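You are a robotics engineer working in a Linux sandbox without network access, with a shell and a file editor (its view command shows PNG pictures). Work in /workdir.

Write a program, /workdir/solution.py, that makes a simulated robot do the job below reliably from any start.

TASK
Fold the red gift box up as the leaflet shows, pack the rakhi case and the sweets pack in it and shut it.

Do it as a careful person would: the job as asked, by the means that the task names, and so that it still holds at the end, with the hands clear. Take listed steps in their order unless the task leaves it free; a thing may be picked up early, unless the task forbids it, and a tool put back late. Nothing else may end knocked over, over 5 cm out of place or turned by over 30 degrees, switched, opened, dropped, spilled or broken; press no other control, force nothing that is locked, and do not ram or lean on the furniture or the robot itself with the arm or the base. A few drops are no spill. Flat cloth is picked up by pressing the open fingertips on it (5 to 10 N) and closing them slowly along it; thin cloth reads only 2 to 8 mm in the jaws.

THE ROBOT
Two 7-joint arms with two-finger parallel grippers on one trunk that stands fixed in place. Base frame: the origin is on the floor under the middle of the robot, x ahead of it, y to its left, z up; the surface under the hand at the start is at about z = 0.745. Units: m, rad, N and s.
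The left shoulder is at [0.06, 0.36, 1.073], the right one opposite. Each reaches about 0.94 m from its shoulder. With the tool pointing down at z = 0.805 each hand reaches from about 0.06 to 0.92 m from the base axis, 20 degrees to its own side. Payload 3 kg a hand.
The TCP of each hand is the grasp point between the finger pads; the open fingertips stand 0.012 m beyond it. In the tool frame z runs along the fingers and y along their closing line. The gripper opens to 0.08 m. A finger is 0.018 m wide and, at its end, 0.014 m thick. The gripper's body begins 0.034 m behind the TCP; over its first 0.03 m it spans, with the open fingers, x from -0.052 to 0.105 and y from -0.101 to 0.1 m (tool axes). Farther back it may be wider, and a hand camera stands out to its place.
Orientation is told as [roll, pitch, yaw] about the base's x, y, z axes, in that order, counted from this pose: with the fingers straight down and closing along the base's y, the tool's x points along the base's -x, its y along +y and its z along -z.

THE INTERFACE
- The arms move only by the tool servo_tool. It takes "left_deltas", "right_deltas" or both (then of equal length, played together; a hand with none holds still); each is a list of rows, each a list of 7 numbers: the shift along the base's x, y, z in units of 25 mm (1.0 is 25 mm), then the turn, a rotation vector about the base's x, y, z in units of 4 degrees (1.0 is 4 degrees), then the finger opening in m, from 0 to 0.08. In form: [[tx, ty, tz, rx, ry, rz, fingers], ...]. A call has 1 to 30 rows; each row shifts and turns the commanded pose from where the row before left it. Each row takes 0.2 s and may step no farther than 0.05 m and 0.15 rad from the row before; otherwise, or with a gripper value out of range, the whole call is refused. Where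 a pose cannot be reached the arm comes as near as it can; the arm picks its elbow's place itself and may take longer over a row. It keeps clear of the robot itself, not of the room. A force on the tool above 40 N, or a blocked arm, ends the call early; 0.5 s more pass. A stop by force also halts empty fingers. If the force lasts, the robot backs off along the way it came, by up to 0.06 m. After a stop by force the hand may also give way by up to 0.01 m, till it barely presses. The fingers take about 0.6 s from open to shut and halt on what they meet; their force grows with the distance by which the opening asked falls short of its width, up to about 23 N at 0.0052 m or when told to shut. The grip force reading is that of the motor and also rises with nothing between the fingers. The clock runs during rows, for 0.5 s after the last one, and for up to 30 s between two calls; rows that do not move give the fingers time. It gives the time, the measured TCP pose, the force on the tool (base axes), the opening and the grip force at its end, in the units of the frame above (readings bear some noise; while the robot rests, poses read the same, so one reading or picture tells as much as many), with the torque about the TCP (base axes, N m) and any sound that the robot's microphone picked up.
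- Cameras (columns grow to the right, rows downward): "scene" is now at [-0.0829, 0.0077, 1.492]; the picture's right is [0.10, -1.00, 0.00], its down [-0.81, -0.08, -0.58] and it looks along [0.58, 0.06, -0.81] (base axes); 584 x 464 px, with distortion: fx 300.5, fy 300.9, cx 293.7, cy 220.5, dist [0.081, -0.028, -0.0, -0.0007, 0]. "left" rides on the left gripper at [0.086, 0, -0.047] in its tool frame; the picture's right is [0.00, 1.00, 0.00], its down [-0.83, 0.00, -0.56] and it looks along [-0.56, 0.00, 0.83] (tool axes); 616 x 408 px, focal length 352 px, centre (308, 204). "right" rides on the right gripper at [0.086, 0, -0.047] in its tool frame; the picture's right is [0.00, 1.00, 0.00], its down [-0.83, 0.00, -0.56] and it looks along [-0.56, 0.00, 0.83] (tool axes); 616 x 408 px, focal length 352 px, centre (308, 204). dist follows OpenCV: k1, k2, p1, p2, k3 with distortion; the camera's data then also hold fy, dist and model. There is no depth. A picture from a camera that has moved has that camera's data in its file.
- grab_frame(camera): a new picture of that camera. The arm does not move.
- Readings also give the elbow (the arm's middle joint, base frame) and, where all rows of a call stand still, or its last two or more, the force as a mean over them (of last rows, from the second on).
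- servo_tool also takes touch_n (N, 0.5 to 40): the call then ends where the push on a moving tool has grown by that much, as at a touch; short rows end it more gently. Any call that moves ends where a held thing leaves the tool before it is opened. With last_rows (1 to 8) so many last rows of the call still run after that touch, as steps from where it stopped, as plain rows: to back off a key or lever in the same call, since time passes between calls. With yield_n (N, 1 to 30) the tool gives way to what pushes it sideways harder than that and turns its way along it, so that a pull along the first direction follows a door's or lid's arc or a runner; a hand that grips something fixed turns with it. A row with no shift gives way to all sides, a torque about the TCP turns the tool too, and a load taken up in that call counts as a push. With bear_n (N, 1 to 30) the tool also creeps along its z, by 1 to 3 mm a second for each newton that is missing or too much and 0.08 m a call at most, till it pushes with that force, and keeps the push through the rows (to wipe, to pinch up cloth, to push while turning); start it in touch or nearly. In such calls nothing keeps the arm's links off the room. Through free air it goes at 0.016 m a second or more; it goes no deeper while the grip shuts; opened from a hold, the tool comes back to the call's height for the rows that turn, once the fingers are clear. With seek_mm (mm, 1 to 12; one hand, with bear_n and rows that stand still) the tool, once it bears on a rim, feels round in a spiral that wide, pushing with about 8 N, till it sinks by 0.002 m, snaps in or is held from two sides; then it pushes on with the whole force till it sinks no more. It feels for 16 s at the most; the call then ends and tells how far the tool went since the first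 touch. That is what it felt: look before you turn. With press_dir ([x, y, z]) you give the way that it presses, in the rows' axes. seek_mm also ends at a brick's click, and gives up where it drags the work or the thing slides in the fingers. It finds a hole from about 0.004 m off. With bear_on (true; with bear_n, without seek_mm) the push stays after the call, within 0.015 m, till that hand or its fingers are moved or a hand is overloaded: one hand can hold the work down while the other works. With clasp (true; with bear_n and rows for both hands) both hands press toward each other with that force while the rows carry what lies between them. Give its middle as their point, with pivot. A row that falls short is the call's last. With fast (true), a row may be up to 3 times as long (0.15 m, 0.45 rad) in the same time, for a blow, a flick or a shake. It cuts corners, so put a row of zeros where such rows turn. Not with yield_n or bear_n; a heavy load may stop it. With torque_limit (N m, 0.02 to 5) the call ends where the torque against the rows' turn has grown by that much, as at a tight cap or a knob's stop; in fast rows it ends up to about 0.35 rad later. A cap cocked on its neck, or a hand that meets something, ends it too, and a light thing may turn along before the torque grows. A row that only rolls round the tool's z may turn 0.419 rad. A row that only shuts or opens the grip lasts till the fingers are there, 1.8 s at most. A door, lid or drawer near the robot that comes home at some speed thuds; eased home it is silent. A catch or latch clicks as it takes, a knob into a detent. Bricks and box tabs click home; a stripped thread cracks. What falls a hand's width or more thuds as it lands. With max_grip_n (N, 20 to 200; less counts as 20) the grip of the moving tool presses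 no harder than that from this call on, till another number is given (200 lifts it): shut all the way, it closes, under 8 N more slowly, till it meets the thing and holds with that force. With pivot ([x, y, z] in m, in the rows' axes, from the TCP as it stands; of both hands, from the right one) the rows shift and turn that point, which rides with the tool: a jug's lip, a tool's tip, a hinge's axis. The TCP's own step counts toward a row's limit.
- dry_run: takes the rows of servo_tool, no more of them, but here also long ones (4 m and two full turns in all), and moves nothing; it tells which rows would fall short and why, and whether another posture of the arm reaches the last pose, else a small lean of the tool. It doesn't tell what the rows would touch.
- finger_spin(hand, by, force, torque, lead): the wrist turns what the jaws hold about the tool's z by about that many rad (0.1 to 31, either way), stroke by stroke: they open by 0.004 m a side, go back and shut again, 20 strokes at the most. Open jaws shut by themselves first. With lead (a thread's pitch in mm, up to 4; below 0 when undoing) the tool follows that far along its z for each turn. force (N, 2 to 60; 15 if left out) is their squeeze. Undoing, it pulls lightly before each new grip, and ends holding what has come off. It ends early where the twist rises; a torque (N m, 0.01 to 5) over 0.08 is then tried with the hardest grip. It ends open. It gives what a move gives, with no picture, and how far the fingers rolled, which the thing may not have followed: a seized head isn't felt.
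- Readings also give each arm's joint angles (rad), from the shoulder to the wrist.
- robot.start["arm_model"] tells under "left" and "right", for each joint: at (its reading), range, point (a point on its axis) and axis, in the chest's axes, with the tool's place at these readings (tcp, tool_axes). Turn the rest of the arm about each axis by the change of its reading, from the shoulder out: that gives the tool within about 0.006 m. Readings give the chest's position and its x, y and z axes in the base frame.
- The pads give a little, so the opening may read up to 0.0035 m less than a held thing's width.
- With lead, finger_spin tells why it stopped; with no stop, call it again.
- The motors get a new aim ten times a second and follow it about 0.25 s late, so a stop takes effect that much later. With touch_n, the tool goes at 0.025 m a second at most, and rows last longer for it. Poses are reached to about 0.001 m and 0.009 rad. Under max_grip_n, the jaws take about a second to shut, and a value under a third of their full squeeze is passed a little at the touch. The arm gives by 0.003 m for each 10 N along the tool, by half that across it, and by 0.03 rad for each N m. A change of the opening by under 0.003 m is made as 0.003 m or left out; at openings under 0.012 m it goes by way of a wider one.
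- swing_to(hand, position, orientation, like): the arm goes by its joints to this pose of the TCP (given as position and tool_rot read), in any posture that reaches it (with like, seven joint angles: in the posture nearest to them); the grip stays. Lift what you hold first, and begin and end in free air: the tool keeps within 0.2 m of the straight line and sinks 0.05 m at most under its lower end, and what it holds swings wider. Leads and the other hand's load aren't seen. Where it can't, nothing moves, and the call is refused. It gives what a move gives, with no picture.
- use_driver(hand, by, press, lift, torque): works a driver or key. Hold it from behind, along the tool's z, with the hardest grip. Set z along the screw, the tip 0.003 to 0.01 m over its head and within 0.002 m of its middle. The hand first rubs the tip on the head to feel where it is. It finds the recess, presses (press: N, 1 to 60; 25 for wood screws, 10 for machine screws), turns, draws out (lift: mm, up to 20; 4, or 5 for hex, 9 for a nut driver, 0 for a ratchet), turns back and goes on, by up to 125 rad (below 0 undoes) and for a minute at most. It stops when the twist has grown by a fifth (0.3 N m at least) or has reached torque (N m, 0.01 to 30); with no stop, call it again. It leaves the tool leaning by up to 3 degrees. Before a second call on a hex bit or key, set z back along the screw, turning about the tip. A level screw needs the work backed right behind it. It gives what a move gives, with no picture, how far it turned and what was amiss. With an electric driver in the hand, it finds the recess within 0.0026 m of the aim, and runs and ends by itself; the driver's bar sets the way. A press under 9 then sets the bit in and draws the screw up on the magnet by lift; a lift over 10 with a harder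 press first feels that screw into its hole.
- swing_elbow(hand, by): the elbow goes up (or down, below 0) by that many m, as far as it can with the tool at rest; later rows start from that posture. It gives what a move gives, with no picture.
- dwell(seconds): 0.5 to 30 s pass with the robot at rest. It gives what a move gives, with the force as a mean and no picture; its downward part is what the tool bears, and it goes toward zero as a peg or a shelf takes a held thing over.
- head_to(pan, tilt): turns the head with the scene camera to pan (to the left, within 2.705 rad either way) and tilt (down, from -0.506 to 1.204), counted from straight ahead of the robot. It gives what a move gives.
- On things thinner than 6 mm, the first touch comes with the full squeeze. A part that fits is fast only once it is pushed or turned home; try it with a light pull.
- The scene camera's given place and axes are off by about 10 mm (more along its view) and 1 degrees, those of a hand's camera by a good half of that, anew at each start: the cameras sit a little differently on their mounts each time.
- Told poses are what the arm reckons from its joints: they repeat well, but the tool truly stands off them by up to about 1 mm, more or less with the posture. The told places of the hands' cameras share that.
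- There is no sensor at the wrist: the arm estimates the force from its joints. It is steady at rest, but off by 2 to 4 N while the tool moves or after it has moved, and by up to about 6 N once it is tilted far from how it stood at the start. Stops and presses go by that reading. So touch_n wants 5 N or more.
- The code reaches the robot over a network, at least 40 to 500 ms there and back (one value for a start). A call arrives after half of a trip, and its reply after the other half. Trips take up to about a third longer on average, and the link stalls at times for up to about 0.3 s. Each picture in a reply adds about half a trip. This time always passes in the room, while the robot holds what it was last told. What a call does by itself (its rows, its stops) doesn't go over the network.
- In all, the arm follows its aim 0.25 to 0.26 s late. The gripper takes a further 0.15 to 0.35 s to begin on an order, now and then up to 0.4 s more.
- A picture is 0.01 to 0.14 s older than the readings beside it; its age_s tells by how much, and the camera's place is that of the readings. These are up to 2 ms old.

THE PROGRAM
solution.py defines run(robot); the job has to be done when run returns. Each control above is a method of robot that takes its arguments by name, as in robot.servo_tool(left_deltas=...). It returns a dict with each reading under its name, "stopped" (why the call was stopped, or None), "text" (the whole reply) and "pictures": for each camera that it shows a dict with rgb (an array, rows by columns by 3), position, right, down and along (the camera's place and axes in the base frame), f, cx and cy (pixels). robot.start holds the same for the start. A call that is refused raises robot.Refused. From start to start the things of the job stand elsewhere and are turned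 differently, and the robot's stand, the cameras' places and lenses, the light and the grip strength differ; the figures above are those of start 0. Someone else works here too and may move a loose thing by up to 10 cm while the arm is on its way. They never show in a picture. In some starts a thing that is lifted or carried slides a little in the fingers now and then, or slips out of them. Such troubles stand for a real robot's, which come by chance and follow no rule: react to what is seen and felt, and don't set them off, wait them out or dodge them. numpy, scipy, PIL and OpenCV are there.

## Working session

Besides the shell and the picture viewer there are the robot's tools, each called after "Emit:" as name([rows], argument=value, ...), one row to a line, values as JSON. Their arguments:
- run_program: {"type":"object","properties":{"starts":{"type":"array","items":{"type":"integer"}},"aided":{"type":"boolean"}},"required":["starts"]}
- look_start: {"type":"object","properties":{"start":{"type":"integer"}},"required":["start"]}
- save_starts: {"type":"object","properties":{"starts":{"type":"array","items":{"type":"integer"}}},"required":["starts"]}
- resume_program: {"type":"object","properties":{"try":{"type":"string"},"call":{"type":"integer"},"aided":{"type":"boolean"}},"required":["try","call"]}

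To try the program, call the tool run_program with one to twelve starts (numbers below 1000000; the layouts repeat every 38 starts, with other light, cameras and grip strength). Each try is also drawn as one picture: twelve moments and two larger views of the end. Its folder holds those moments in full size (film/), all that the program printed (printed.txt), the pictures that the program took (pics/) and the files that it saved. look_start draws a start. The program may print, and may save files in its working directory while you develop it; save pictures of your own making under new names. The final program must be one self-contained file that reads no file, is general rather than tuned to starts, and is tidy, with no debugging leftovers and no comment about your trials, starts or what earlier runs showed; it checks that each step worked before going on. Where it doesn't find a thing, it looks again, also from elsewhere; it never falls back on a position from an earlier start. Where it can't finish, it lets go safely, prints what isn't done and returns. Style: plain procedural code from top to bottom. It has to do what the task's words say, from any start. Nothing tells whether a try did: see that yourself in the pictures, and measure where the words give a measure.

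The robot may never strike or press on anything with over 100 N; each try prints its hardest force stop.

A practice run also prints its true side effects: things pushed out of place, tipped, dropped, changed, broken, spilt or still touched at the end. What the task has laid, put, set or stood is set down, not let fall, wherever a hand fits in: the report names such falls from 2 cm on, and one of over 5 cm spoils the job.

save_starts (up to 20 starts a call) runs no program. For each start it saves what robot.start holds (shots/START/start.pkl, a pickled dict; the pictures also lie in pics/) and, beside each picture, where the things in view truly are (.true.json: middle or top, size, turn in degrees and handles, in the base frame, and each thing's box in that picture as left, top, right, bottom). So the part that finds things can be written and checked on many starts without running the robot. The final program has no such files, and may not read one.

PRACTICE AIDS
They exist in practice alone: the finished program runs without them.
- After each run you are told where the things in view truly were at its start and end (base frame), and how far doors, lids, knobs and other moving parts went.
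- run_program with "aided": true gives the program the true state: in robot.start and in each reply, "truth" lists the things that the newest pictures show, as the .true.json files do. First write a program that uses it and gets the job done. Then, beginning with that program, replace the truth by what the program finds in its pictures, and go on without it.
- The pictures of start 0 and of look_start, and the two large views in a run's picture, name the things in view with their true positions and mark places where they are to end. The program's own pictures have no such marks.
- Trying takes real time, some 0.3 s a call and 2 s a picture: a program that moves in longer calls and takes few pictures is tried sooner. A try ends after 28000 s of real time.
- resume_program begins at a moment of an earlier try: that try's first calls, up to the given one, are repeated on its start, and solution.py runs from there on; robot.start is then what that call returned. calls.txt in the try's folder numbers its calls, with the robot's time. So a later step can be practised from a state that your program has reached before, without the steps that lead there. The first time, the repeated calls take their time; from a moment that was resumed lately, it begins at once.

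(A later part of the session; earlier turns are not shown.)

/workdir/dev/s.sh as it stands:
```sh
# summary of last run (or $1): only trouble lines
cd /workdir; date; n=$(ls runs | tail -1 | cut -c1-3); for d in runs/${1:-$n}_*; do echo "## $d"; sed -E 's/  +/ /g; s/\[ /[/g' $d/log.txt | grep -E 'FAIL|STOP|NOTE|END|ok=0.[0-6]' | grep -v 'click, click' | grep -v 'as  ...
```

Emit:
run_program(starts=[1,2,4,6,8,9,11,12], aided=true)

```text
start 1: the program ran to its end; ended at 1260 s after 576 calls; force stops 0; side effects: none; picture: runs/077_start1/film.png
truly, at the start (base frame, m): red gift box middle [0.516, -0.057, 0.746], turned -136.0 degrees; rakhi case middle [0.429, 0.203, 0.754], turned -127.0 degrees; red gift box inside top [0.517, -0.058, 0.748], turned -136.0 degrees; sweets pack middle [0.459, -0.337, 0.754], turned 35.0 degrees; red gift box left front ear middle [0.519, 0.089, 0.746], turned to -0.0 degrees (shut 90.0, open 0.0); red gift box inner wall middle [0.41, 0.051, 0.746], turned to 0.0 degrees (shut 90.0, open 0.0); red gift box wall top middle [0.428, 0.033, 0.746], turned to -0.0 degrees (shut 90.0, open 0.0); red gift box front wall middle [0.446, 0.014, 0.746], turned to -0.0 degrees (shut 90.0, open 0.0); red gift box left side middle [0.59, 0.016, 0.746], turned to 0.0 degrees (shut 90.0, open 0.0); red gift box right lid wing middle [0.586, -0.263, 0.746], turned to 0.0 degrees (shut 90.0, open 0.0); red gift box lid flap middle [0.713, -0.259, 0.746], turned to 0.0 degrees (shut 90.0, open 0.0); red gift box lid middle [0.651, -0.195, 0.746], turned to 0.0 degrees (shut 90.0, open 0.0); red gift box right back ear middle [0.51, -0.2, 0.746], turned to 0.0 degrees (shut 90.0, open 0.0); red gift box right front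 ear middle [0.37, -0.057, 0.746], turned to -0.0 degrees (shut 90.0, open 0.0); orange t-shirt middle [0.671, 0.354, 0.777], its own corners (two of the hem, then the upper outer ends) [[0.592, 0.35, 0.746], [0.664, 0.358, 0.746], [0.72, 0.256, 0.746], [0.616, 0.431, 0.746]], the middle of its top edge [0.755, 0.332, 0.75], 20% lying open; red gift box back wall middle [0.585, -0.128, 0.746], turned to -0.0 degrees (shut 90.0, open 0.0)
truly, at the end (base frame, m): red gift box wall top middle [0.439, 0.134, 0.792], turned to 87.0 degrees (shut 90.0, open 0.0); red gift box lid flap middle [0.439, 0.126, 0.775], turned to 87.3 degrees (shut 90.0, open 0.0); red gift box front wall middle [0.439, 0.137, 0.769], turned to 89.3 degrees (shut 90.0, open 0.0); red gift box back wall middle [0.439, -0.017, 0.769], turned to 87.1 degrees (shut 90.0, open 0.0); red gift box inner wall middle [0.439, 0.13, 0.77], turned to 92.1 degrees (shut 90.0, open 0.0); red gift box lid middle [0.439, 0.053, 0.792], turned to 92.0 degrees (shut 90.0, open 0.0); red gift box right lid wing middle [0.364, 0.057, 0.775], turned to 94.4 degrees (shut 90.0, open 0.0); red gift box left lid wing middle [0.515, 0.056, 0.775], turned to 94.0 degrees (shut 90.0, open 0.0); red gift box right side middle [0.357, 0.061, 0.769], turned to 89.2 degrees (shut 90.0, open 0.0); red gift box left side middle [0.521, 0.06, 0.769], turned to 89.1 degrees (shut 90.0, open 0.0); orange t-shirt middle [0.671, 0.354, 0.777], its own corners (two of the hem, then the upper outer ends) [[0.592, 0.35, 0.746], [0.664, 0.358, 0.746], [0.72, 0.256, 0.746], [0.616, 0.431, 0.746]], the middle of its top edge [0.755, 0.332, 0.75], 20% lying open
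truly, parts that move: red gift box left front ear turns from 90 (shut) to 0 (open) degrees: -0 at the start, -31.3 to 149.7 on the way, 89.6 at the end; red gift box inner wall turns from 90 (shut) to 0 (open) degrees: 0 at the start, -0.1 to 109.3 on the way, 92.1 at the end; red gift box wall top turns from 90 (shut) to 0 (open) degrees: -0 at the start, -0 to 98.1 on the way, 87 at the end; red gift box front wall turns from 90 (shut) to 0 (open) degrees: -0 at the start, -0.1 to 90.6 on the way, 89.3 at the end; red gift box left side turns from 90 (shut) to 0 (open) degrees: 0 at the start, 0 to 147.4 on the way, 89.1 at the end; red gift box right lid wing turns from 90 (shut) to 0 (open) degrees: 0 at the start, 0 to 160.5 on the way, 94.4 at the end; red gift box lid flap turns from 90 (shut) to 0 (open) degrees: 0 at the start, 0 to 106 on the way, 87.3 at the end; red gift box lid turns from 90 (shut) to 0 (open) degrees: 0 at the start, -1.1 to 92 on the way, 92 at the end
The box is folded, packed and shut.

start 2: the program ran to its end; ended at 1199 s after 590 calls; force stops 0; side effects: none; picture: runs/077_start2/film.png
truly, at the start (base frame, m): red gift box middle [0.484, 0.03, 0.746], turned -119.0 degrees; rakhi case middle [0.433, 0.295, 0.754], turned 112.0 degrees; red gift box inside top [0.486, 0.029, 0.748], turned -119.0 degrees; sweets pack middle [0.502, -0.265, 0.754], turned 173.0 degrees; red gift box right lid wing middle [0.609, -0.148, 0.746], turned to 0.0 degrees (shut 90.0, open 0.0); red gift box right back ear middle [0.519, -0.109, 0.746], turned to 0.0 degrees (shut 90.0, open 0.0); red gift box lid middle [0.653, -0.065, 0.746], turned to 0.0 degrees (shut 90.0, open 0.0); red gift box left front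 ear middle [0.447, 0.17, 0.746], turned to -0.0 degrees (shut 90.0, open 0.0); red gift box left side middle [0.536, 0.121, 0.746], turned to 0.0 degrees (shut 90.0, open 0.0); red gift box lid flap middle [0.731, -0.109, 0.746], turned to 0.0 degrees (shut 90.0, open 0.0); red gift box back wall middle [0.571, -0.019, 0.746], turned to -0.0 degrees (shut 90.0, open 0.0); red gift box right side middle [0.433, -0.061, 0.746], turned to 0.0 degrees (shut 90.0, open 0.0); orange t-shirt middle [0.671, 0.455, 0.777], its own corners (two of the hem, then the upper outer ends) [[0.592, 0.45, 0.746], [0.664, 0.458, 0.746], [0.72, 0.356, 0.746], [0.616, 0.532, 0.746]], the middle of its top edge [0.755, 0.432, 0.75], 20% lying open; red gift box left back ear middle [0.621, 0.072, 0.746], turned to 0.0 degrees (shut 90.0, open 0.0); red gift box front wall middle [0.398, 0.079, 0.746], turned to -0.0 degrees (shut 90.0, open 0.0); red gift box left lid wing middle [0.702, 0.016, 0.746], turned to 0.0 degrees (shut 90.0, open 0.0)
truly, at the end (base frame, m): red gift box wall top middle [0.44, 0.133, 0.792], turned to 88.2 degrees (shut 90.0, open 0.0); red gift box lid flap middle [0.44, 0.125, 0.775], turned to 87.1 degrees (shut 90.0, open 0.0); red gift box front wall middle [0.44, 0.137, 0.769], turned to 89.3 degrees (shut 90.0, open 0.0); red gift box inner wall middle [0.44, 0.129, 0.77], turned to 90.9 degrees (shut 90.0, open 0.0); red gift box back wall middle [0.439, -0.018, 0.769], turned to 87.2 degrees (shut 90.0, open 0.0); red gift box lid middle [0.44, 0.053, 0.792], turned to 92.4 degrees (shut 90.0, open 0.0); red gift box left lid wing middle [0.515, 0.055, 0.775], turned to 95.8 degrees (shut 90.0, open 0.0); red gift box right lid wing middle [0.364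, 0.056, 0.775], turned to 94.0 degrees (shut 90.0, open 0.0); red gift box left side middle [0.521, 0.059, 0.769], turned to 90.4 degrees (shut 90.0, open 0.0); red gift box right side middle [0.358, 0.06, 0.769], turned to 89.1 degrees (shut 90.0, open 0.0); orange t-shirt middle [0.671, 0.455, 0.777], its own corners (two of the hem, then the upper outer ends) [[0.592, 0.45, 0.746], [0.664, 0.458, 0.746], [0.72, 0.356, 0.746], [0.616, 0.532, 0.746]], the middle of its top edge [0.755, 0.432, 0.75], 20% lying open
truly, parts that move: red gift box right lid wing turns from 90 (shut) to 0 (open) degrees: 0 at the start, 0 to 160.1 on the way, 94 at the end; red gift box right back ear turns from 90 (shut) to 0 (open) degrees: 0 at the start, -27.9 to 153.7 on the way, 89.3 at the end; red gift box lid turns from 90 (shut) to 0 (open) degrees: 0 at the start, -0.9 to 92.4 on the way, 92.4 at the end; red gift box left front ear turns from 90 (shut) to 0 (open) degrees: -0 at the start, -44.1 to 148.4 on the way, 89.6 at the end; red gift box left side turns from 90 (shut) to 0 (open) degrees: 0 at the start, 0 to 150.5 on the way, 90.4 at the end; red gift box lid flap turns from 90 (shut) to 0 (open) degrees: 0 at the start, 0 to 105 on the way, 87.1 at the end; red gift box back wall turns from 90 (shut) to 0 (open) degrees: -0 at the start, -1.8 to 90.6 on the way, 87.2 at the end; red gift box right side turns from 90 (shut) to 0 (open) degrees: 0 at the start, 0 to 146.5 on the way, 89.1 at the end
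The box is folded, packed and shut.

start 4: the program ran to its end; ended at 1070 s after 576 calls; force stops 0; side effects: none; picture: runs/077_start4/film.png
truly, at the start (base frame, m): red gift box middle [0.472, -0.063, 0.746], turned -71.0 degrees; rakhi case middle [0.501, 0.243, 0.754], turned -58.0 degrees; red gift box inside top [0.473, -0.062, 0.748], turned -71.0 degrees; sweets pack middle [0.515, -0.231, 0.754], turned -174.0 degrees; red gift box right back ear middle [0.599, -0.129, 0.746], turned to 0.0 degrees (shut 90.0, open 0.0); red gift box left lid wing middle [0.626, 0.09, 0.746], turned to 0.0 degrees (shut 90.0, open 0.0); red gift box left back ear middle [0.531, 0.067, 0.746], turned to 0.0 degrees (shut 90.0, open 0.0); red gift box right lid wing middle [0.688, -0.088, 0.746], turned to 0.0 degrees (shut 90.0, open 0.0); red gift box right side middle [0.506, -0.161, 0.746], turned to 0.0 degrees (shut 90.0, open 0.0); red gift box lid middle [0.654, 0.0, 0.746], turned to 0.0 degrees (shut 90.0, open 0.0); red gift box left side middle [0.438, 0.035, 0.746], turned to 0.0 degrees (shut 90.0, open 0.0); red gift box back wall middle [0.566, -0.031, 0.746], turned to -0.0 degrees (shut 90.0, open 0.0); red gift box lid flap middle [0.739, 0.029, 0.746], turned to 0.0 degrees (shut 90.0, open 0.0); red gift box right front ear middle [0.409, -0.195, 0.746], turned to -0.0 degrees (shut 90.0, open 0.0); orange t-shirt middle [0.721, 0.455, 0.777], its own corners (two of the hem, then the upper outer ends) [[0.642, 0.45, 0.746], [0.714, 0.458, 0.746], [0.77, 0.356, 0.746], [0.666, 0.532, 0.746]], the middle of its top edge [0.805, 0.432, 0.75], 20% lying open; gift box leaflet middle [0.961, -0.058, 0.878], turned -92.0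 degrees
truly, at the end (base frame, m): red gift box wall top middle [0.439, 0.135, 0.792], turned to 86.5 degrees (shut 90.0, open 0.0); red gift box lid flap middle [0.439, 0.127, 0.774], turned to 87.0 degrees (shut 90.0, open 0.0); red gift box front wall middle [0.439, 0.139, 0.769], turned to 89.3 degrees (shut 90.0, open 0.0); red gift box back wall middle [0.438, -0.016, 0.769], turned to 87.2 degrees (shut 90.0, open 0.0); red gift box inner wall middle [0.439, 0.132, 0.77], turned to 92.6 degrees (shut 90.0, open 0.0); red gift box lid middle [0.438, 0.055, 0.792], turned to 92.5 degrees (shut 90.0, open 0.0); red gift box left lid wing middle [0.514, 0.057, 0.775], turned to 94.6 degrees (shut 90.0, open 0.0); red gift box right lid wing middle [0.363, 0.058, 0.775], turned to 94.6 degrees (shut 90.0, open 0.0); red gift box left side middle [0.52, 0.062, 0.769], turned to 89.1 degrees (shut 90.0, open 0.0); red gift box right side middle [0.357, 0.062, 0.769], turned to 90.3 degrees (shut 90.0, open 0.0); orange t-shirt middle [0.721, 0.455, 0.777], its own corners (two of the hem, then the upper outer ends) [[0.642, 0.45, 0.746], [0.714, 0.458, 0.746], [0.77, 0.356, 0.746], [0.666, 0.532, 0.746]], the middle of its top edge [0.805, 0.432, 0.75], 20% lying open
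truly, parts that move: red gift box right back ear turns from 90 (shut) to 0 (open) degrees: 0 at the start, -43.9 to 156.3 on the way, 89.4 at the end; red gift box left lid wing turns from 90 (shut) to 0 (open) degrees: 0 at the start, 0 to 161.3 on the way, 94.6 at the end; red gift box left back ear turns from 90 (shut) to 0 (open) degrees: 0 at the start, -32.9 to 151.4 on the way, 89.3 at the end; red gift box right lid wing turns from 90 (shut) to 0 (open) degrees: 0 at the start, 0 to 161 on the way, 94.6 at the end; red gift box right side turns from 90 (shut) to 0 (open) degrees: 0 at the start, 0 to 150.4 on the way, 90.3 at the end; red gift box lid turns from 90 (shut) to 0 (open) degrees: 0 at the start, -0.9 to 92.5 on the way, 92.5 at the end; red gift box left side turns from 90 (shut) to 0 (open) degrees: 0 at the start, 0 to 147.8 on the way, 89.1 at the end; red gift box back wall turns from 90 (shut) to 0 (open) degrees: -0 at the start, -1.7 to 90.5 on the way, 87.2 at the end
The box is folded, packed and shut.

start 6: the program ran to its end; ended at 1192 s after 608 calls; force stops 4, the hardest at 46 N; side effects: none; picture: runs/077_start6/film.png
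truly, at the start (base frame, m): red gift box middle [0.469, -0.121, 0.746], turned -87.0 degrees; rakhi case middle [0.522, 0.162, 0.754], turned -49.0 degrees; red gift box inside top [0.471, -0.121, 0.748], turned -87.0 degrees; sweets pack middle [0.526, -0.333, 0.754], turned 44.0 degrees; red gift box left side middle [0.464, -0.017, 0.746], turned to 0.0 degrees (shut 90.0, open 0.0); red gift box left back ear middle [0.563, -0.012, 0.746], turned to 0.0 degrees (shut 90.0, open 0.0); red gift box left front ear middle [0.362, -0.022, 0.746], turned to -0.0 degrees (shut 90.0, open 0.0); red gift box left lid wing middle [0.66, -0.017, 0.746], turned to 0.0 degrees (shut 90.0, open 0.0); red gift box back wall middle [0.568, -0.116, 0.746], turned to -0.0 degrees (shut 90.0, open 0.0); red gift box right back ear middle [0.573, -0.22, 0.746], turned to 0.0 degrees (shut 90.0, open 0.0); red gift box right side middle [0.475, -0.225, 0.746], turned to 0.0 degrees (shut 90.0, open 0.0); red gift box front wall middle [0.37, -0.126, 0.746], turned to -0.0 degrees (shut 90.0, open 0.0); red gift box lid middle [0.662, -0.111, 0.746], turned to 0.0 degrees (shut 90.0, open 0.0); red gift box right lid wing middle [0.67, -0.205, 0.746], turned to 0.0 degrees (shut 90.0, open 0.0); red gift box wall top middle [0.344, -0.127, 0.746], turned to -0.0 degrees (shut 90.0, open 0.0); orange t-shirt middle [0.721, 0.355, 0.777], its own corners (two of the hem, then the upper outer ends) [[0.642, 0.35, 0.746], [0.714, 0.358, 0.746], [0.77, 0.256, 0.746], [0.666, 0.432, 0.746]], the middle of its top edge [0.805, 0.332, 0.75], 20% lying open
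truly, at the end (base frame, m): red gift box middle [0.398, -0.002, 0.746], turned -91.0 degrees; rakhi case middle [0.367, -0.004, 0.757], turned -77.0 degrees; red gift box inside top [0.4, -0.002, 0.748], turned -91.0 degrees; sweets pack middle [0.44, -0.375, 0.754], turned 0.0 degrees; red gift box right lid wing middle [0.56, -0.079, 0.831], turned to 94.9 degrees (shut 90.0, open 0.0); red gift box left lid wing middle [0.562, 0.073, 0.831], turned to 93.1 degrees (shut 90.0, open 0.0); orange t-shirt middle [0.721, 0.355, 0.777], its own corners (two of the hem, then the upper outer ends) [[0.642, 0.35, 0.746], [0.714, 0.358, 0.746], [0.77, 0.256, 0.746], [0.666, 0.432, 0.746]], the middle of its top edge [0.805, 0.332, 0.75], 20% lying open; red gift box lid flap middle [0.624, -0.004, 0.876], turned to 61.6 degrees (shut 90.0, open 0.0); red gift box right side middle [0.397, -0.083, 0.769], turned to 89.7 degrees (shut 90.0, open 0.0); red gift box left side middle [0.399, 0.08, 0.769], turned to 89.7 degrees (shut 90.0, open 0.0); red gift box right back ear middle [0.471, -0.058, 0.769], turned to 88.8 degrees (shut 90.0, open 0.0); red gift box left back ear middle [0.473, 0.054, 0.769], turned to 87.3 degrees (shut 90.0, open 0.0); red gift box lid middle [0.569, -0.003, 0.816], turned to -0.6 degrees (shut 90.0, open 0.0); red gift box back wall middle [0.493, -0.003, 0.76], turned to 36.8 degrees (shut 90.0, open 0.0); red gift box wall top middle [0.325, -0.001, 0.791], turned to 94.0 degrees (shut 90.0, open 0.0); red gift box inner wall middle [0.328, -0.001, 0.769], turned to 85.0 degrees (shut 90.0, open 0.0)
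truly, parts that move: red gift box left side turns from 90 (shut) to 0 (open) degrees: 0 at the start, 0 to 148.2 on the way, 89.7 at the end; red gift box left back ear turns from 90 (shut) to 0 (open) degrees: 0 at the start, -34.9 to 155.7 on the way, 87.3 at the end; red gift box left front ear turns from 90 (shut) to 0 (open) degrees: -0 at the start, -35 to 148.8 on the way, 89.6 at the end; red gift box left lid wing turns from 90 (shut) to 0 (open) degrees: 0 at the start, 0 to 157.4 on the way, 93.1 at the end; red gift box back wall turns from 90 (shut) to 0 (open) degrees: -0 at the start, -1.4 to 86.2 on the way, 36.8 at the end; red gift box right back ear turns from 90 (shut) to 0 (open) degrees: 0 at the start, -36.1 to 159.4 on the way, 88.8 at the end; red gift box right side turns from 90 (shut) to 0 (open) degrees: 0 at the start, 0 to 148.5 on the way, 89.7 at the end; red gift box front wall turns from 90 (shut) to 0 (open) degrees: -0 at the start, -0 to 90.7 on the way, 89.4 at the end
Trouble while rolling the front wall: a hand could not reach its place.
Trouble while packing the gifts: stopped in row 3 (left hand): the force on the tool passed its limit at 43 N (the readings are from after the stop); the commanded pose is now the measured one.
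Trouble while packing the gifts: stopped in row 3 (left hand): the force on the tool passed its limit at 45 N (the readings are from after the stop); the commanded pose is now the measured one.
Trouble while packing the gifts: stopped in row 3 (left hand): the force on the tool passed its limit at 46 N (the readings are from after the stop); the commanded pose is now the measured one.
Trouble while packing the gifts: stopped in row 3 (left hand): the force on the tool passed its limit at 43 N (the readings are from after the stop); the commanded pose is now the measured one.
Not done: packing the gifts, shutting the lid, end.

start 8: the program ran to its end; ended at 1341 s after 638 calls; force stops 1, the hardest at 40 N; side effects: none; picture: runs/077_start8/film.png
truly, at the start (base frame, m): red gift box middle [0.533, -0.032, 0.746], turned -125.0 degrees; rakhi case middle [0.541, 0.313, 0.754], turned -137.0 degrees; red gift box inside top [0.534, -0.033, 0.748], turned -125.0 degrees; sweets pack middle [0.489, -0.224, 0.754], turned -131.0 degrees; red gift box right back ear middle [0.554, -0.174, 0.746], turned to 0.0 degrees (shut 90.0, open 0.0); red gift box right lid wing middle [0.639, -0.222, 0.746], turned to 0.0 degrees (shut 90.0, open 0.0); red gift box right side middle [0.473, -0.118, 0.746], turned to 0.0 degrees (shut 90.0, open 0.0); red gift box back wall middle [0.614, -0.089, 0.746], turned to -0.0 degrees (shut 90.0, open 0.0); red gift box lid middle [0.691, -0.143, 0.746], turned to 0.0 degrees (shut 90.0, open 0.0); red gift box left side middle [0.593, 0.053, 0.746], turned to 0.0 degrees (shut 90.0, open 0.0); red gift box left front ear middle [0.509, 0.111, 0.746], turned to -0.0 degrees (shut 90.0, open 0.0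); red gift box lid flap middle [0.764, -0.195, 0.746], turned to 0.0 degrees (shut 90.0, open 0.0); red gift box left back ear middle [0.673, -0.004, 0.746], turned to 0.0 degrees (shut 90.0, open 0.0); red gift box right front ear middle [0.39, -0.059, 0.746], turned to -0.0 degrees (shut 90.0, open 0.0); orange t-shirt middle [0.721, 0.455, 0.777], its own corners (two of the hem, then the upper outer ends) [[0.642, 0.45, 0.746], [0.714, 0.458, 0.746], [0.77, 0.356, 0.746], [0.666, 0.532, 0.746]], the middle of its top edge [0.805, 0.432, 0.75], 20% lying open; red gift box left lid wing middle [0.747, -0.068, 0.746], turned to 0.0 degrees (shut 90.0, open 0.0)
truly, at the end (base frame, m): red gift box wall top middle [0.439, 0.134, 0.792], turned to 86.3 degrees (shut 90.0, open 0.0); red gift box lid flap middle [0.439, 0.126, 0.774], turned to 87.0 degrees (shut 90.0, open 0.0); red gift box front wall middle [0.439, 0.138, 0.769], turned to 89.3 degrees (shut 90.0, open 0.0); red gift box back wall middle [0.439, -0.017, 0.769], turned to 87.2 degrees (shut 90.0, open 0.0); red gift box inner wall middle [0.439, 0.131, 0.77], turned to 92.8 degrees (shut 90.0, open 0.0); red gift box lid middle [0.439, 0.054, 0.792], turned to 92.5 degrees (shut 90.0, open 0.0); red gift box left lid wing middle [0.515, 0.057, 0.775], turned to 94.4 degrees (shut 90.0, open 0.0); red gift box right lid wing middle [0.363, 0.057, 0.775], turned to 94.1 degrees (shut 90.0, open 0.0); red gift box left side middle [0.521, 0.061, 0.769], turned to 89.1 degrees (shut 90.0, open 0.0); red gift box right side middle [0.357, 0.061, 0.769], turned to 89.1 degrees (shut 90.0, open 0.0); orange t-shirt middle [0.721, 0.455, 0.777], its own corners (two of the hem, then the upper outer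 ends) [[0.642, 0.45, 0.746], [0.714, 0.458, 0.746], [0.77, 0.356, 0.746], [0.666, 0.532, 0.746]], the middle of its top edge [0.805, 0.432, 0.75], 20% lying open
truly, parts that move: red gift box right back ear turns from 90 (shut) to 0 (open) degrees: 0 at the start, -39.7 to 154.6 on the way, 89.3 at the end; red gift box right lid wing turns from 90 (shut) to 0 (open) degrees: 0 at the start, 0 to 160 on the way, 94.1 at the end; red gift box right side turns from 90 (shut) to 0 (open) degrees: 0 at the start, 0 to 149.3 on the way, 89.1 at the end; red gift box back wall turns from 90 (shut) to 0 (open) degrees: -0 at the start, -2.6 to 90.6 on the way, 87.2 at the end; red gift box lid turns from 90 (shut) to 0 (open) degrees: 0 at the start, -1 to 92.5 on the way, 92.5 at the end; red gift box left side turns from 90 (shut) to 0 (open) degrees: 0 at the start, 0 to 148.2 on the way, 89.1 at the end; red gift box left front ear turns from 90 (shut) to 0 (open) degrees: -0 at the start, -35.1 to 147.5 on the way, 89.6 at the end; red gift box lid flap turns from 90 (shut) to 0 (open) degrees: 0 at the start, 0 to 105.4 on the way, 87 at the end
Trouble while rolling the front wall: stopped in row 1 (left hand): the force on the tool passed its limit at 40 N (the readings are from after the stop); the commanded pose is now the measured one.
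Trouble while rolling the front wall: stopped in row 5 (right hand): the held thing left the tool; the commanded pose is now the measured one.
The box is folded, packed and shut.

start 9: the program ran to its end; ended at 1146 s after 583 calls; force stops 0; side effects: none; picture: runs/077_start9/film.png
truly, at the start (base frame, m): red gift box middle [0.525, 0.044, 0.746], turned -101.0 degrees; rakhi case middle [0.553, 0.359, 0.754], turned -61.0 degrees; red gift box inside top [0.527, 0.044, 0.748], turned -101.0 degrees; sweets pack middle [0.531, -0.183, 0.754], turned 64.0 degrees; red gift box right back ear middle [0.603, -0.076, 0.746], turned to 0.0 degrees (shut 90.0, open 0.0); red gift box right lid wing middle [0.701, -0.085, 0.746], turned to 0.0 degrees (shut 90.0, open 0.0); red gift box lid middle [0.715, 0.008, 0.746], turned to 0.0 degrees (shut 90.0, open 0.0); red gift box back wall middle [0.623, 0.026, 0.746], turned to -0.0 degrees (shut 90.0, open 0.0); red gift box right side middle [0.506, -0.058, 0.746], turned to 0.0 degrees (shut 90.0, open 0.0); red gift box lid flap middle [0.803, -0.008, 0.746], turned to 0.0 degrees (shut 90.0, open 0.0); red gift box left lid wing middle [0.736, 0.1, 0.746], turned to 0.0 degrees (shut 90.0, open 0.0); red gift box left side middle [0.545, 0.147, 0.746], turned to 0.0 degrees (shut 90.0, open 0.0); red gift box left back ear middle [0.642, 0.128, 0.746], turned to 0.0 degrees (shut 90.0, open 0.0); red gift box right front ear middle [0.406, -0.039, 0.746], turned to -0.0 degrees (shut 90.0, open 0.0); red gift box left front ear middle [0.445, 0.166, 0.746], turned to -0.0 degrees (shut 90.0, open 0.0); red gift box front wall middle [0.428, 0.063, 0.746], turned to -0.0 degrees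 (shut 90.0, open 0.0)
truly, at the end (base frame, m): red gift box wall top middle [0.475, 0.133, 0.792], turned to 88.0 degrees (shut 90.0, open 0.0); red gift box lid flap middle [0.475, 0.125, 0.774], turned to 87.0 degrees (shut 90.0, open 0.0); red gift box front wall middle [0.475, 0.136, 0.769], turned to 89.3 degrees (shut 90.0, open 0.0); red gift box back wall middle [0.475, -0.018, 0.769], turned to 87.2 degrees (shut 90.0, open 0.0); red gift box inner wall middle [0.475, 0.129, 0.77], turned to 91.0 degrees (shut 90.0, open 0.0); red gift box lid middle [0.475, 0.052, 0.792], turned to 92.5 degrees (shut 90.0, open 0.0); red gift box right lid wing middle [0.399, 0.055, 0.775], turned to 93.7 degrees (shut 90.0, open 0.0); red gift box left lid wing middle [0.55, 0.055, 0.775], turned to 94.8 degrees (shut 90.0, open 0.0); red gift box right side middle [0.393, 0.059, 0.769], turned to 89.4 degrees (shut 90.0, open 0.0); red gift box left side middle [0.556, 0.06, 0.769], turned to 90.2 degrees (shut 90.0, open 0.0)
truly, parts that move: red gift box right back ear turns from 90 (shut) to 0 (open) degrees: 0 at the start, -35.9 to 155.3 on the way, 89.3 at the end; red gift box right lid wing turns from 90 (shut) to 0 (open) degrees: 0 at the start, 0 to 159.9 on the way, 93.7 at the end; red gift box lid turns from 90 (shut) to 0 (open) degrees: 0 at the start, -0.9 to 92.5 on the way, 92.5 at the end; red gift box back wall turns from 90 (shut) to 0 (open) degrees: -0 at the start, -1.4 to 90.6 on the way, 87.2 at the end; red gift box right side turns from 90 (shut) to 0 (open) degrees: 0 at the start, 0 to 148.5 on the way, 89.4 at the end; red gift box lid flap turns from 90 (shut) to 0 (open) degrees: 0 at the start, 0 to 109.6 on the way, 87 at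 the end; red gift box left lid wing turns from 90 (shut) to 0 (open) degrees: 0 at the start, 0 to 161.5 on the way, 94.8 at the end; red gift box left side turns from 90 (shut) to 0 (open) degrees: 0 at the start, 0 to 149.9 on the way, 90.2 at the end
The box is folded, packed and shut.

start 11: the program ran to its end; ended at 1518 s after 769 calls; force stops 1, the hardest at 47 N; side effects: none; picture: runs/077_start11/film.png
truly, at the start (base frame, m): red gift box middle [0.573, -0.068, 0.746], turned -94.0 degrees; rakhi case middle [0.587, 0.156, 0.754], turned 154.0 degrees; red gift box inside top [0.574, -0.068, 0.748], turned -94.0 degrees; sweets pack middle [0.607, -0.267, 0.754], turned -69.0 degrees; red gift box right front ear middle [0.463, -0.164, 0.746], turned to -0.0 degrees (shut 90.0, open 0.0); red gift box right side middle [0.564, -0.172, 0.746], turned to 0.0 degrees (shut 90.0, open 0.0); red gift box left side middle [0.581, 0.036, 0.746], turned to 0.0 degrees (shut 90.0, open 0.0); red gift box left back ear middle [0.679, 0.028, 0.746], turned to 0.0 degrees (shut 90.0, open 0.0); orange t-shirt middle [0.771, 0.405, 0.777], its own corners (two of the hem, then the upper outer ends) [[0.692, 0.4, 0.746], [0.764, 0.408, 0.746], [0.82, 0.306, 0.746], [0.716, 0.482, 0.746]], the middle of its top edge [0.855, 0.382, 0.75], 20% lying open; red gift box right back ear middle [0.663, -0.179, 0.746], turned to 0.0 degrees (shut 90.0, open 0.0); red gift box left front ear middle [0.479, 0.043, 0.746], turned to -0.0 degrees (shut 90.0, open 0.0); red gift box left lid wing middle [0.776, 0.01, 0.746], turned to 0.0 degrees (shut 90.0, open 0.0); red gift box front wall middle [0.474, -0.06, 0.746], turned to -0.0 degrees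 (shut 90.0, open 0.0); red gift box wall top middle [0.448, -0.058, 0.746], turned to -0.0 degrees (shut 90.0, open 0.0); red gift box inner wall middle [0.422, -0.056, 0.746], turned to 0.0 degrees (shut 90.0, open 0.0); red gift box back wall middle [0.672, -0.076, 0.746], turned to -0.0 degrees (shut 90.0, open 0.0)
truly, at the end (base frame, m): red gift box middle [0.481, 0.343, 0.746], turned -124.0 degrees; rakhi case middle [0.432, 0.003, 0.754], turned 90.0 degrees; red gift box inside top [0.482, 0.342, 0.748], turned -124.0 degrees; sweets pack middle [0.469, -0.373, 0.754], turned -180.0 degrees; red gift box lid flap middle [0.662, 0.22, 0.883], turned to 62.6 degrees (shut 90.0, open 0.0); red gift box right lid wing middle [0.57, 0.191, 0.835], turned to 96.5 degrees (shut 90.0, open 0.0); red gift box lid middle [0.619, 0.249, 0.82], turned to -0.1 degrees (shut 90.0, open 0.0); red gift box left lid wing middle [0.654, 0.316, 0.835], turned to 95.2 degrees (shut 90.0, open 0.0); red gift box wall top middle [0.42, 0.384, 0.792], turned to 82.9 degrees (shut 90.0, open 0.0); red gift box right back ear middle [0.511, 0.255, 0.769], turned to 87.6 degrees (shut 90.0, open 0.0); red gift box right side middle [0.435, 0.275, 0.769], turned to 89.9 degrees (shut 90.0, open 0.0); red gift box left back ear middle [0.574, 0.347, 0.769], turned to 87.4 degrees (shut 90.0, open 0.0); red gift box back wall middle [0.559, 0.29, 0.761], turned to 39.2 degrees (shut 90.0, open 0.0); red gift box inner wall middle [0.423, 0.382, 0.77], turned to 96.1 degrees (shut 90.0, open 0.0); red gift box left side middle [0.527, 0.41, 0.769], turned to 89.7 degrees (shut 90.0, open 0.0); red gift box front wall middle [0.417, 0.386, 0.769], turned to 89.4 degrees (shut 90.0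, open 0.0)
truly, parts that move: red gift box right front ear turns from 90 (shut) to 0 (open) degrees: -0 at the start, -42.5 to 151.3 on the way, 89.6 at the end; red gift box right side turns from 90 (shut) to 0 (open) degrees: 0 at the start, 0 to 150.1 on the way, 89.9 at the end; red gift box left side turns from 90 (shut) to 0 (open) degrees: 0 at the start, 0 to 149 on the way, 89.7 at the end; red gift box left back ear turns from 90 (shut) to 0 (open) degrees: 0 at the start, -38.2 to 155.7 on the way, 87.4 at the end; red gift box right back ear turns from 90 (shut) to 0 (open) degrees: 0 at the start, -42.5 to 157.3 on the way, 87.6 at the end; red gift box left front ear turns from 90 (shut) to 0 (open) degrees: -0 at the start, -38.3 to 150.9 on the way, 89.6 at the end; red gift box left lid wing turns from 90 (shut) to 0 (open) degrees: 0 at the start, 0 to 161.3 on the way, 95.2 at the end; red gift box front wall turns from 90 (shut) to 0 (open) degrees: -0 at the start, -0 to 90.5 on the way, 89.4 at the end
Trouble while folding the flap: stopped in row 2 (right hand): the force on the tool passed its limit at 47 N (the readings are from after the stop); the commanded pose is now the measured one.
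Trouble while packing the gifts: the rakhi case cannot be gripped.
Trouble while packing the gifts: the rakhi case cannot be gripped.
Trouble while packing the gifts: the rakhi case cannot be gripped.
Trouble while packing the gifts: the box does not look as it should.
Not done: packing the gifts, shutting the lid, end.

start 12: the program ran to its end; ended at 1379 s after 694 calls; force stops 2, the hardest at 40 N; side effects: none; picture: runs/077_start12/film.png
truly, at the start (base frame, m): red gift box middle [0.528, -0.022, 0.746], turned -97.0 degrees; rakhi case middle [0.575, 0.197, 0.754], turned 20.0 degrees; red gift box inside top [0.529, -0.022, 0.748], turned -97.0 degrees; sweets pack middle [0.529, -0.309, 0.754], turned 167.0 degrees; red gift box left side middle [0.54, 0.082, 0.746], turned to 0.0 degrees (shut 90.0, open 0.0); red gift box left front ear middle [0.438, 0.093, 0.746], turned to -0.0 degrees (shut 90.0, open 0.0); red gift box left back ear middle [0.638, 0.07, 0.746], turned to 0.0 degrees (shut 90.0, open 0.0); red gift box right side middle [0.515, -0.125, 0.746], turned to 0.0 degrees (shut 90.0, open 0.0); red gift box front wall middle [0.429, -0.01, 0.746], turned to -0.0 degrees (shut 90.0, open 0.0); red gift box back wall middle [0.626, -0.033, 0.746], turned to -0.0 degrees (shut 90.0, open 0.0); red gift box wall top middle [0.403, -0.007, 0.746], turned to -0.0 degrees (shut 90.0, open 0.0); red gift box right back ear middle [0.613, -0.136, 0.746], turned to 0.0 degrees (shut 90.0, open 0.0); red gift box right front ear middle [0.414, -0.113, 0.746], turned to -0.0 degrees (shut 90.0, open 0.0); red gift box left lid wing middle [0.733, 0.049, 0.746], turned to 0.0 degrees (shut 90.0, open 0.0); red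 gift box inner wall middle [0.378, -0.004, 0.746], turned to 0.0 degrees (shut 90.0, open 0.0); red gift box lid middle [0.72, -0.044, 0.746], turned to 0.0 degrees (shut 90.0, open 0.0)
truly, at the end (base frame, m): red gift box wall top middle [0.471, 0.133, 0.792], turned to 87.6 degrees (shut 90.0, open 0.0); red gift box lid flap middle [0.471, 0.125, 0.773], turned to 86.7 degrees (shut 90.0, open 0.0); red gift box front wall middle [0.471, 0.137, 0.769], turned to 89.3 degrees (shut 90.0, open 0.0); red gift box back wall middle [0.471, -0.018, 0.769], turned to 87.2 degrees (shut 90.0, open 0.0); red gift box inner wall middle [0.471, 0.13, 0.77], turned to 91.5 degrees (shut 90.0, open 0.0); red gift box lid middle [0.471, 0.053, 0.791], turned to 92.9 degrees (shut 90.0, open 0.0); red gift box left lid wing middle [0.547, 0.056, 0.774], turned to 94.4 degrees (shut 90.0, open 0.0); red gift box right lid wing middle [0.396, 0.056, 0.774], turned to 95.5 degrees (shut 90.0, open 0.0); red gift box left side middle [0.553, 0.06, 0.769], turned to 90.1 degrees (shut 90.0, open 0.0); red gift box right side middle [0.39, 0.06, 0.769], turned to 89.8 degrees (shut 90.0, open 0.0); orange t-shirt middle [0.771, 0.405, 0.777], its own corners (two of the hem, then the upper outer ends) [[0.692, 0.4, 0.746], [0.764, 0.408, 0.746], [0.82, 0.306, 0.746], [0.716, 0.482, 0.746]], the middle of its top edge [0.855, 0.382, 0.75], 20% lying open
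truly, parts that move: red gift box left side turns from 90 (shut) to 0 (open) degrees: 0 at the start, 0 to 149.7 on the way, 90.1 at the end; red gift box left front ear turns from 90 (shut) to 0 (open) degrees: -0 at the start, -41.3 to 148.6 on the way, 89.6 at the end; red gift box left back ear turns from 90 (shut) to 0 (open) degrees: 0 at the start, -41.2 to 154 on the way, 89.4 at the end; red gift box right side turns from 90 (shut) to 0 (open) degrees: 0 at the start, 0 to 150.1 on the way, 89.8 at the end; red gift box front wall turns from 90 (shut) to 0 (open) degrees: -0 at the start, -0.3 to 90.6 on the way, 89.3 at the end; red gift box back wall turns from 90 (shut) to 0 (open) degrees: -0 at the start, -1.4 to 90.6 on the way, 87.2 at the end; red gift box wall top turns from 90 (shut) to 0 (open) degrees: -0 at the start, -0 to 98.3 on the way, 87.6 at the end; red gift box right back ear turns from 90 (shut) to 0 (open) degrees: 0 at the start, -42.8 to 157.7 on the way, 89.4 at the end
Trouble while rolling the front wall: stopped in row 2 (left hand): the force on the tool passed its limit at 40 N (the readings are from after the stop); the commanded pose is now the measured one.
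Trouble while rolling the front wall: stopped in row 1 (left hand): the force on the tool passed its limit at 40 N (the readings are from after the stop); the commanded pose is now the measured one.
Trouble while folding the flap: the box has moved.
The box is folded, packed and shut.
```

```bash
cd /workdir && bash dev/s.sh
```

```text
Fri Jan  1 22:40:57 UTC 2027
## runs/077_start1
 STOP #270 roll_over<roll_front stopped in row 3 (right hand): the held thing left the tool; the commanded pose [0.47, 0.61, 0.09, 2.14, 0.44, 0.32, -1.46] [0.24, 0.44, 0.37, 2.5, -0.66, 0.26, -0.33]
END t=1258 box(439,60,-180) err(-0.0,0.1,-0.2) LS=89 RS=89 LFE=90 RFE=90 LBE=89 RBE=89 FW=89 WT=87 IW=92 BW=87 LID=92 LW=94 RW=94 FL=87 edge 247.0
## runs/077_start11
 STOP #59 set_down<clear_table stopped in row 3 (right hand): the force on the tool changed by as much as was a [0.46, -0.29, -0.32, 2.44, -0.11, 0.99, -1.35] [0.47, 0.4, -0.35, 2.6, 0.72, 0.2, -0.57]
 STOP #449 fold<fold_on_lid stopped in row 2 (right hand): the force on the tool passed its limit at 47 N (t [0.64, 0.71, 0.18, 1.94, -0.24, 0.52, -0.6] [0.07, 0.41, 0.21, 2.57, 0.61, 0.15, -1.92]
FAIL #449 RuntimeError('stopped in row 2 (right hand): the force on the tool passed its limit at 47 N (the readings are from after the stop); the commanded pose is now the measured one')
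 STOP #537 carry<put_in_tray stopped in row 15 (left hand): the held thing left the tool; the commanded pose [0.22, 0.39, 0.47, 2.37, -0.42, 0.45, -0.52] [0.32, -0.29, -0.18, 2.44, -0.06, 0.98, -1.38]
#585 t=1216 survey ok=0.11 box(435,18,-100) err(6.7,-165.8,-0.6) BW=38/39 LID=-0/-0 0.9s
#585 t=1216 survey ok=0.01 box(424,-17,-85) err(11.5,-199.5,13.7) BW=38/39 LID=9/-0 0.4s
#585 t=1216 survey ok=0.01 box(498,42,-75) err(70.1,-142.0,23.6) BW=56/39 LID=-0/-0 0.7s
#585 t=1216 survey ok=0.04 box(456,14,-55) err(40.7,-161.1,44.0) BW=39/39 LID=14/-0 0.4s
FAIL #632 RuntimeError('the rakhi case cannot be gripped')
FAIL #666 RuntimeError('the rakhi case cannot be gripped')
FAIL #700 RuntimeError('the rakhi case cannot be gripped')
#748 t=1482 survey ok=0.00 box(442,-0,-90) err(-39.1,-343.4,34.0) BW=60/39 LID=10/-0 0.5s
#748 t=1482 survey ok=0.00 box(442,-0,-90) err(-23.0,-343.4,34.0) BW=39/39 LID=15/-0 0.2s
#748 t=1482 survey ok=0.00 box(417,50,-76) err(-64.1,-293.4,48.0) BW=46/39 LID=0/-0 0.5s
#748 t=1482 survey ok=0.01 box(488,50,-76) err(22.9,-289.3,47.9) BW=39/39 LID=15/-0 0.2s
#755 t=1492 survey ok=0.05 box(489,159,-30) err(8.2,-184.1,94.4) BW=58/39 LID=-0/-0 0.7s
#755 t=1492 survey ok=0.04 box(519,153,-43) err(49.3,-178.7,80.9) BW=39/39 LID=15/-0 0.4s
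#755 t=1492 survey ok=0.03 box(535,208,-28) err(53.6,-135.3,96.3) BW=60/39 LID=8/-0 0.7s
#755 t=1492 survey ok=0.09 box(525,211,-34) err(52.4,-119.7,89.6) BW=37/39 LID=6/-0 0.3s
#762 t=1504 survey ok=0.06 box(609,234,70) err(128.2,-108.8,-165.8) BW=54/39 LID=0/-0 0.8s
#762 t=1504 survey ok=0.04 box(616,227,65) err(120.0,-108.8,-170.6) BW=40/39 LID=15/-0 0.3s
#762 t=1504 survey ok=0.07 box(569,264,54) err(87.9,-79.2,178.4) BW=40/39 LID=-1/-0 0.7s
#762 t=1504 survey ok=0.26 box(603,256,54) err(106.7,-76.2,177.9) BW=42/39 LID=-9/-0 0.4s
FAIL #766 RuntimeError('the box does not look as it should')
END t=1518 box(637,276,85) err(155.5,-66.6,-150.6) LS=90 RS=90 LFE=90 RFE=90 LBE=87 RBE=88 FW=89 WT=83 IW=96 BW=39 LID=-0 LW=95 RW=96 FL=63 edge 351.0
## runs/077_start12
 STOP #246 jaws<pinch stopped in row 2 (left hand): the force on the tool passed its limit at 40 N (th [0.67, 0.41, 0.07, 2.56, -0.16, 0.18, -0.68] [0.35, 0.64, 0.17, 1.99, -0.21, 0.52, -0.9]
FAIL #246 RuntimeError('stopped in row 2 (left hand): the force on the tool passed its limit at 40 N (the readings are from after the stop); the commanded pose is now the measured one')
 STOP #263 jaws<pinch stopped in row 1 (left hand): the force on the tool passed its limit at 40 N (th [0.7, 0.41, 0.05, 2.54, -0.13, 0.18, -0.7] [0.33, 0.65, 0.18, 1.97, -0.22, 0.54, -0.91]
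FAIL #263 RuntimeError('stopped in row 1 (left hand): the force on the tool passed its limit at 40 N (the readings are from after the stop); the commanded pose is now the measured one')
 STOP #370 swing<tip_box stopped in row 7 (left hand): the held thing left the tool; the commanded pose i [0.16, 0.21, 0.54, 2.5, 0.04, 0.61, -0.91] [0.26, 0.96, 0.19, 1.46, 0.11, 0.64, -2.87]
#517 t=1013 survey ok=0.30 box(475,49,-182) err(3.4,2.2,-2.3) TILT33 BW=9 LID=0 FL=50/62 0.8s
#517 t=1013 survey ok=0.27 box(467,32,184) err(-4.6,-14.7,3.8) TILT33 BW=15 LID=-0 FL=50/62 0.8s
FAIL #524 RuntimeError('the box has moved')
#558 t=1097 survey ok=0.12 box(478,77,-181) err(1.7,10.2,-0.8) BW=29 LID=14/-1 FL=0/62 0.3s
#558 t=1097 survey ok=0.08 box(497,0,171) err(19.2,-68.7,-9.1) BW=33 LID=14/-1 FL=0/62 0.3s
END t=1379 box(471,59,-180) err(0.1,-0.7,0.1) LS=90 RS=90 LFE=90 RFE=90 LBE=89 RBE=89 FW=89 WT=88 IW=92 BW=87 LID=93 LW=94 RW=96 FL=87 edge 349.0
## runs/077_start2
 STOP #59 set_down<clear_table stopped in row 3 (right hand): the force on the tool changed by as much as was a [0.24, -0.28, -0.1, 2.44, -0.03, 0.98, -1.41] [-0.17, 0.33, 0.07, 2.73, -0.23, 0.09, 0.1
 STOP #286 roll_over<roll_front stopped in row 3 (right hand): the held thing left the tool; the commanded pose [0.4, 0.62, 0.15, 2.14, 0.32, 0.31, -1.39] [0.3, 0.44, 0.34, 2.51, -0.59, 0.25, -0.36]
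#473 t=958 survey ok=0.08 box(444,42,-186) err(5.6,-4.1,-6.1) TILT33 BW=31 LID=8 FL=12/61 0.8s
#473 t=958 survey ok=0.20 box(432,17,186) err(-6.1,-29.5,6.0) TILT33 BW=27 LID=-3 FL=40/61 0.8s
 STOP #486 swing<tip_box stopped in row 3 (right hand): the force on the tool changed by as much as was a [0.26, -0.28, -0.12, 2.44, -0.04, 0.98, -1.4] [1.18, 0.66, -0.21, 2.0, 0.29, 0.5, 0.76]
END t=1199 box(439,58,-180) err(-0.7,-1.8,-0.4) LS=90 RS=89 LFE=90 RFE=90 LBE=89 RBE=89 FW=89 WT=88 IW=91 BW=87 LID=92 LW=96 RW=94 FL=87 edge 249.0
## runs/077_start4
 STOP #250 swing<tip_box stopped in row 3 (right hand): the force on the tool changed by as much as was a [0.88, -0.18, 0.01, 2.67, 0.0, 0.65, -0.63] [0.35, 0.56, 0.2, 2.15, -0.26, 0.45, -0.87]
 STOP #270 roll_over<roll_front stopped in row 3 (right hand): the held thing left the tool; the commanded pose [0.58, 0.6, 0.01, 2.15, 0.56, 0.31, -1.45] [0.05, 0.47, 0.51, 2.51, -0.83, 0.3, -0.32]
END t=1070 box(439,62,-180) err(1.4,-0.0,-0.2) LS=89 RS=90 LFE=90 RFE=90 LBE=89 RBE=89 FW=89 WT=86 IW=93 BW=87 LID=92 LW=95 RW=95 FL=87 edge 301.0
## runs/077_start6
 NOTE #288 roll_over<roll_front right hand out of reach, approached as far as the arm can: row 12 (row 12: the arm would meet the other arm; short by 0.005 m and 0.035 rad)
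FAIL #288 RuntimeError('a hand could not reach its place')
#296 t=582 survey ok=0.48 box(478,-9,-83) err(-8.9,-0.6,0.0) LS=86/86 RS=86/86 FW=54/50 WT=-1/20 IW=29/1 1.1s
 STOP #560 glide<pick stopped in row 3 (left hand): the force on the tool passed its limit at 43 N (th [0.58, 0.35, 0.25, 2.44, -0.16, 0.38, -0.37] [0.35, -0.29, -0.21, 2.44, -0.07, 0.99, -1.38]
FAIL #560 RuntimeError('stopped in row 3 (left hand): the force on the tool passed its limit at 43 N (the readings are from after the stop); the commanded pose is now the measured one')
 STOP #575 glide<pick stopped in row 3 (left hand): the force on the tool passed its limit at 45 N (th [0.52, 0.36, 0.3, 2.44, -0.19, 0.38, -0.35] [0.34, -0.29, -0.2, 2.44, -0.07, 0.98, -1.38]
FAIL #575 RuntimeError('stopped in row 3 (left hand): the force on the tool passed its limit at 45 N (the readings are from after the stop); the commanded pose is now the measured one')
 STOP #590 glide<pick stopped in row 3 (left hand): the force on the tool passed its limit at 46 N (th [0.47, 0.36, 0.35, 2.44, -0.24, 0.38, -0.31] [0.33, -0.29, -0.18, 2.44, -0.07, 0.98, -1.38]
FAIL #590 RuntimeError('stopped in row 3 (left hand): the force on the tool passed its limit at 46 N (the readings are from after the stop); the commanded pose is now the measured one')
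 STOP #605 glide<pick stopped in row 3 (left hand): the force on the tool passed its limit at 43 N (th [0.44, 0.36, 0.37, 2.45, -0.28, 0.38, -0.28] [0.32, -0.29, -0.17, 2.44, -0.06, 0.98, -1.38]
FAIL #605 RuntimeError('stopped in row 3 (left hand): the force on the tool passed its limit at 43 N (the readings are from after the stop); the commanded pose is now the measured one')
END t=1192 box(398,-1,-90) err(-0.3,0.6,0.6) LS=90 RS=90 LFE=90 RFE=90 LBE=87 RBE=89 FW=89 WT=94 IW=85 BW=37 LID=-1 LW=93 RW=95 FL=62 edge 299.0
## runs/077_start8
 STOP #275 jaws<press_tabs_home stopped in row 1 (left hand): the force on the tool passed its limit at 40 N (th [0.66, 0.28, 0.07, 2.56, -0.08, 0.3, -0.8] [0.22, 0.45, 0.4, 2.5, -0.64, 0.28, -0.33]
FAIL #275 RuntimeError('stopped in row 1 (left hand): the force on the tool passed its limit at 40 N (the readings are from after the stop); the commanded pose is now the measured one')
 NOTE #278 glide<travel heard: thud
#283 t=594 survey ok=0.10 box(472,12,-98) err(13.0,80.2,-0.4) LS=65/88 RS=65/89 FW=48/51 WT=60/55 IW=60/62 1.0s
 STOP #311 lift_off<roll_over stopped in row 5 (right hand): the held thing left the tool; the commanded pose [0.41, 0.6, 0.14, 2.16, 0.35, 0.3, -1.38] [-1.76, -0.49, 2.64, 2.47, 0.8, 0.33, -1.41]
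FAIL #311 RuntimeError('stopped in row 5 (right hand): the held thing left the tool; the commanded pose is now the measured one')
 STOP #557 set_down<put_in_tray stopped in row 13 (left hand): the force on the tool changed by as much as was a [0.39, 0.51, 0.36, 2.36, -0.53, 0.34, -0.35] [0.34, -0.28, -0.2, 2.44, -0.07, 0.99, -1.
END t=1340 box(439,60,-180) err(0.3,-1.0,0.1) LS=89 RS=89 LFE=90 RFE=90 LBE=89 RBE=89 FW=89 WT=86 IW=93 BW=87 LID=92 LW=94 RW=94 FL=87 edge 297.0
## runs/077_start9
 STOP #373 swing<tip_box stopped in row 23 (right hand): the arm was blocked (forearm on something outsid [0.36, -0.29, -0.22, 2.44, -0.07, 0.98, -1.38] [-0.94, 1.51, 1.39, 2.53, 0.86, -0.03, -0.97]
 NOTE #373 swing<tip_box the right forearm leant on something, up to 27 N [0.36, -0.29, -0.22, 2.44, -0.07, 0.98, -1.38] [-0.94, 1.51, 1.39, 2.53, 0.86, -0.03, -0.97]
#401 t=778 survey ok=0.04 box(442,-2,-91) err(10.7,-0.9,-0.7) BW=26/26 LID=-4/-1 RW=60/95 0.5s
#420 t=822 survey ok=0.04 box(440,-1,-91) err(9.8,-1.6,-1.3) BW=25/26 LID=6/-1 LW=60/96 0.5s
#453 t=890 survey ok=0.25 box(478,68,-184) err(5.3,4.0,-4.1) BW=22 LID=10/-0 FL=52/64 0.5s
 STOP #461 swing<tip_box stopped in row 22 (right hand): the arm was blocked; the commanded pose is now t [0.18, -0.28, -0.04, 2.44, -0.01, 0.98, -1.43] [-0.94, 1.52, 1.12, 2.57, -0.68, -0.1, 0.34]
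 NOTE #461 swing<tip_box the right forearm leant on something, up to 45 N [0.18, -0.28, -0.04, 2.44, -0.01, 0.98, -1.43] [-0.94, 1.52, 1.12, 2.57, -0.68, -0.1, 0.34]
 NOTE #462 swing<tip_box the right forearm leant on something, up to 11 N [0.18, -0.28, -0.04, 2.44, -0.01, 0.98, -1.43] [0.61, 0.69, 0.29, 1.96, -0.3, 0.48, 1.1]
#543 t=1058 survey ok=0.65 box(474,57,-180) err(-0.9,-2.2,0.1) BW=85 LID=90/-1 FL=64/64 1.9s
#543 t=1058 survey ok=0.26 box(475,70,-180) err(-0.0,8.0,0.0) BW=16 LID=-1/-1 FL=72/64 0.3s
#543 t=1058 survey ok=0.65 box(474,57,-180) err(-1.0,-2.2,0.1) BW=85 LID=90/-1 FL=64/64 1.8s
#543 t=1058 survey ok=0.21 box(461,23,-171) err(-12.7,-43.4,9.1) BW=27 LID=-1/-1 FL=80/64 0.3s
#550 t=1070 survey ok=0.61 box(474,56,-180) err(-1.0,-2.6,0.1) BW=85 LID=90/-1 FL=64/64 1.8s
#550 t=1070 survey ok=0.25 box(483,66,-186) err(7.5,3.1,-6.4) BW=20 LID=-1/-1 FL=72/64 0.3s
#550 t=1070 survey ok=0.61 box(474,56,-180) err(-1.0,-2.6,0.1) BW=85 LID=90/-1 FL=64/64 1.9s
#550 t=1070 survey ok=0.18 box(460,23,-170) err(-13.2,-43.8,9.8) BW=27 LID=-1/-1 FL=80/64 0.3s
#557 t=1082 survey ok=0.61 box(474,57,-180) err(-1.0,-2.4,0.0) BW=85 LID=90/-1 FL=64/64 1.8s
#557 t=1082 survey ok=0.19 box(483,70,-186) err(7.0,5.6,-5.9) BW=22 LID=-0/-1 FL=72/64 0.3s
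#557 t=1082 survey ok=0.61 box(474,57,-180) err(-1.0,-2.4,0.0) BW=85 LID=90/-1 FL=64/64 1.8s
#557 t=1082 survey ok=0.19 box(461,23,-170) err(-13.1,-43.6,9.8) BW=27 LID=-1/-1 FL=80/64 0.3s
END t=1145 box(474,58,-180) err(-1.0,-0.8,0.4) LS=90 RS=89 LFE=90 RFE=90 LBE=89 RBE=89 FW=89 WT=88 IW=91 BW=87 LID=92 LW=95 RW=94 FL=87 edge 349.0
```

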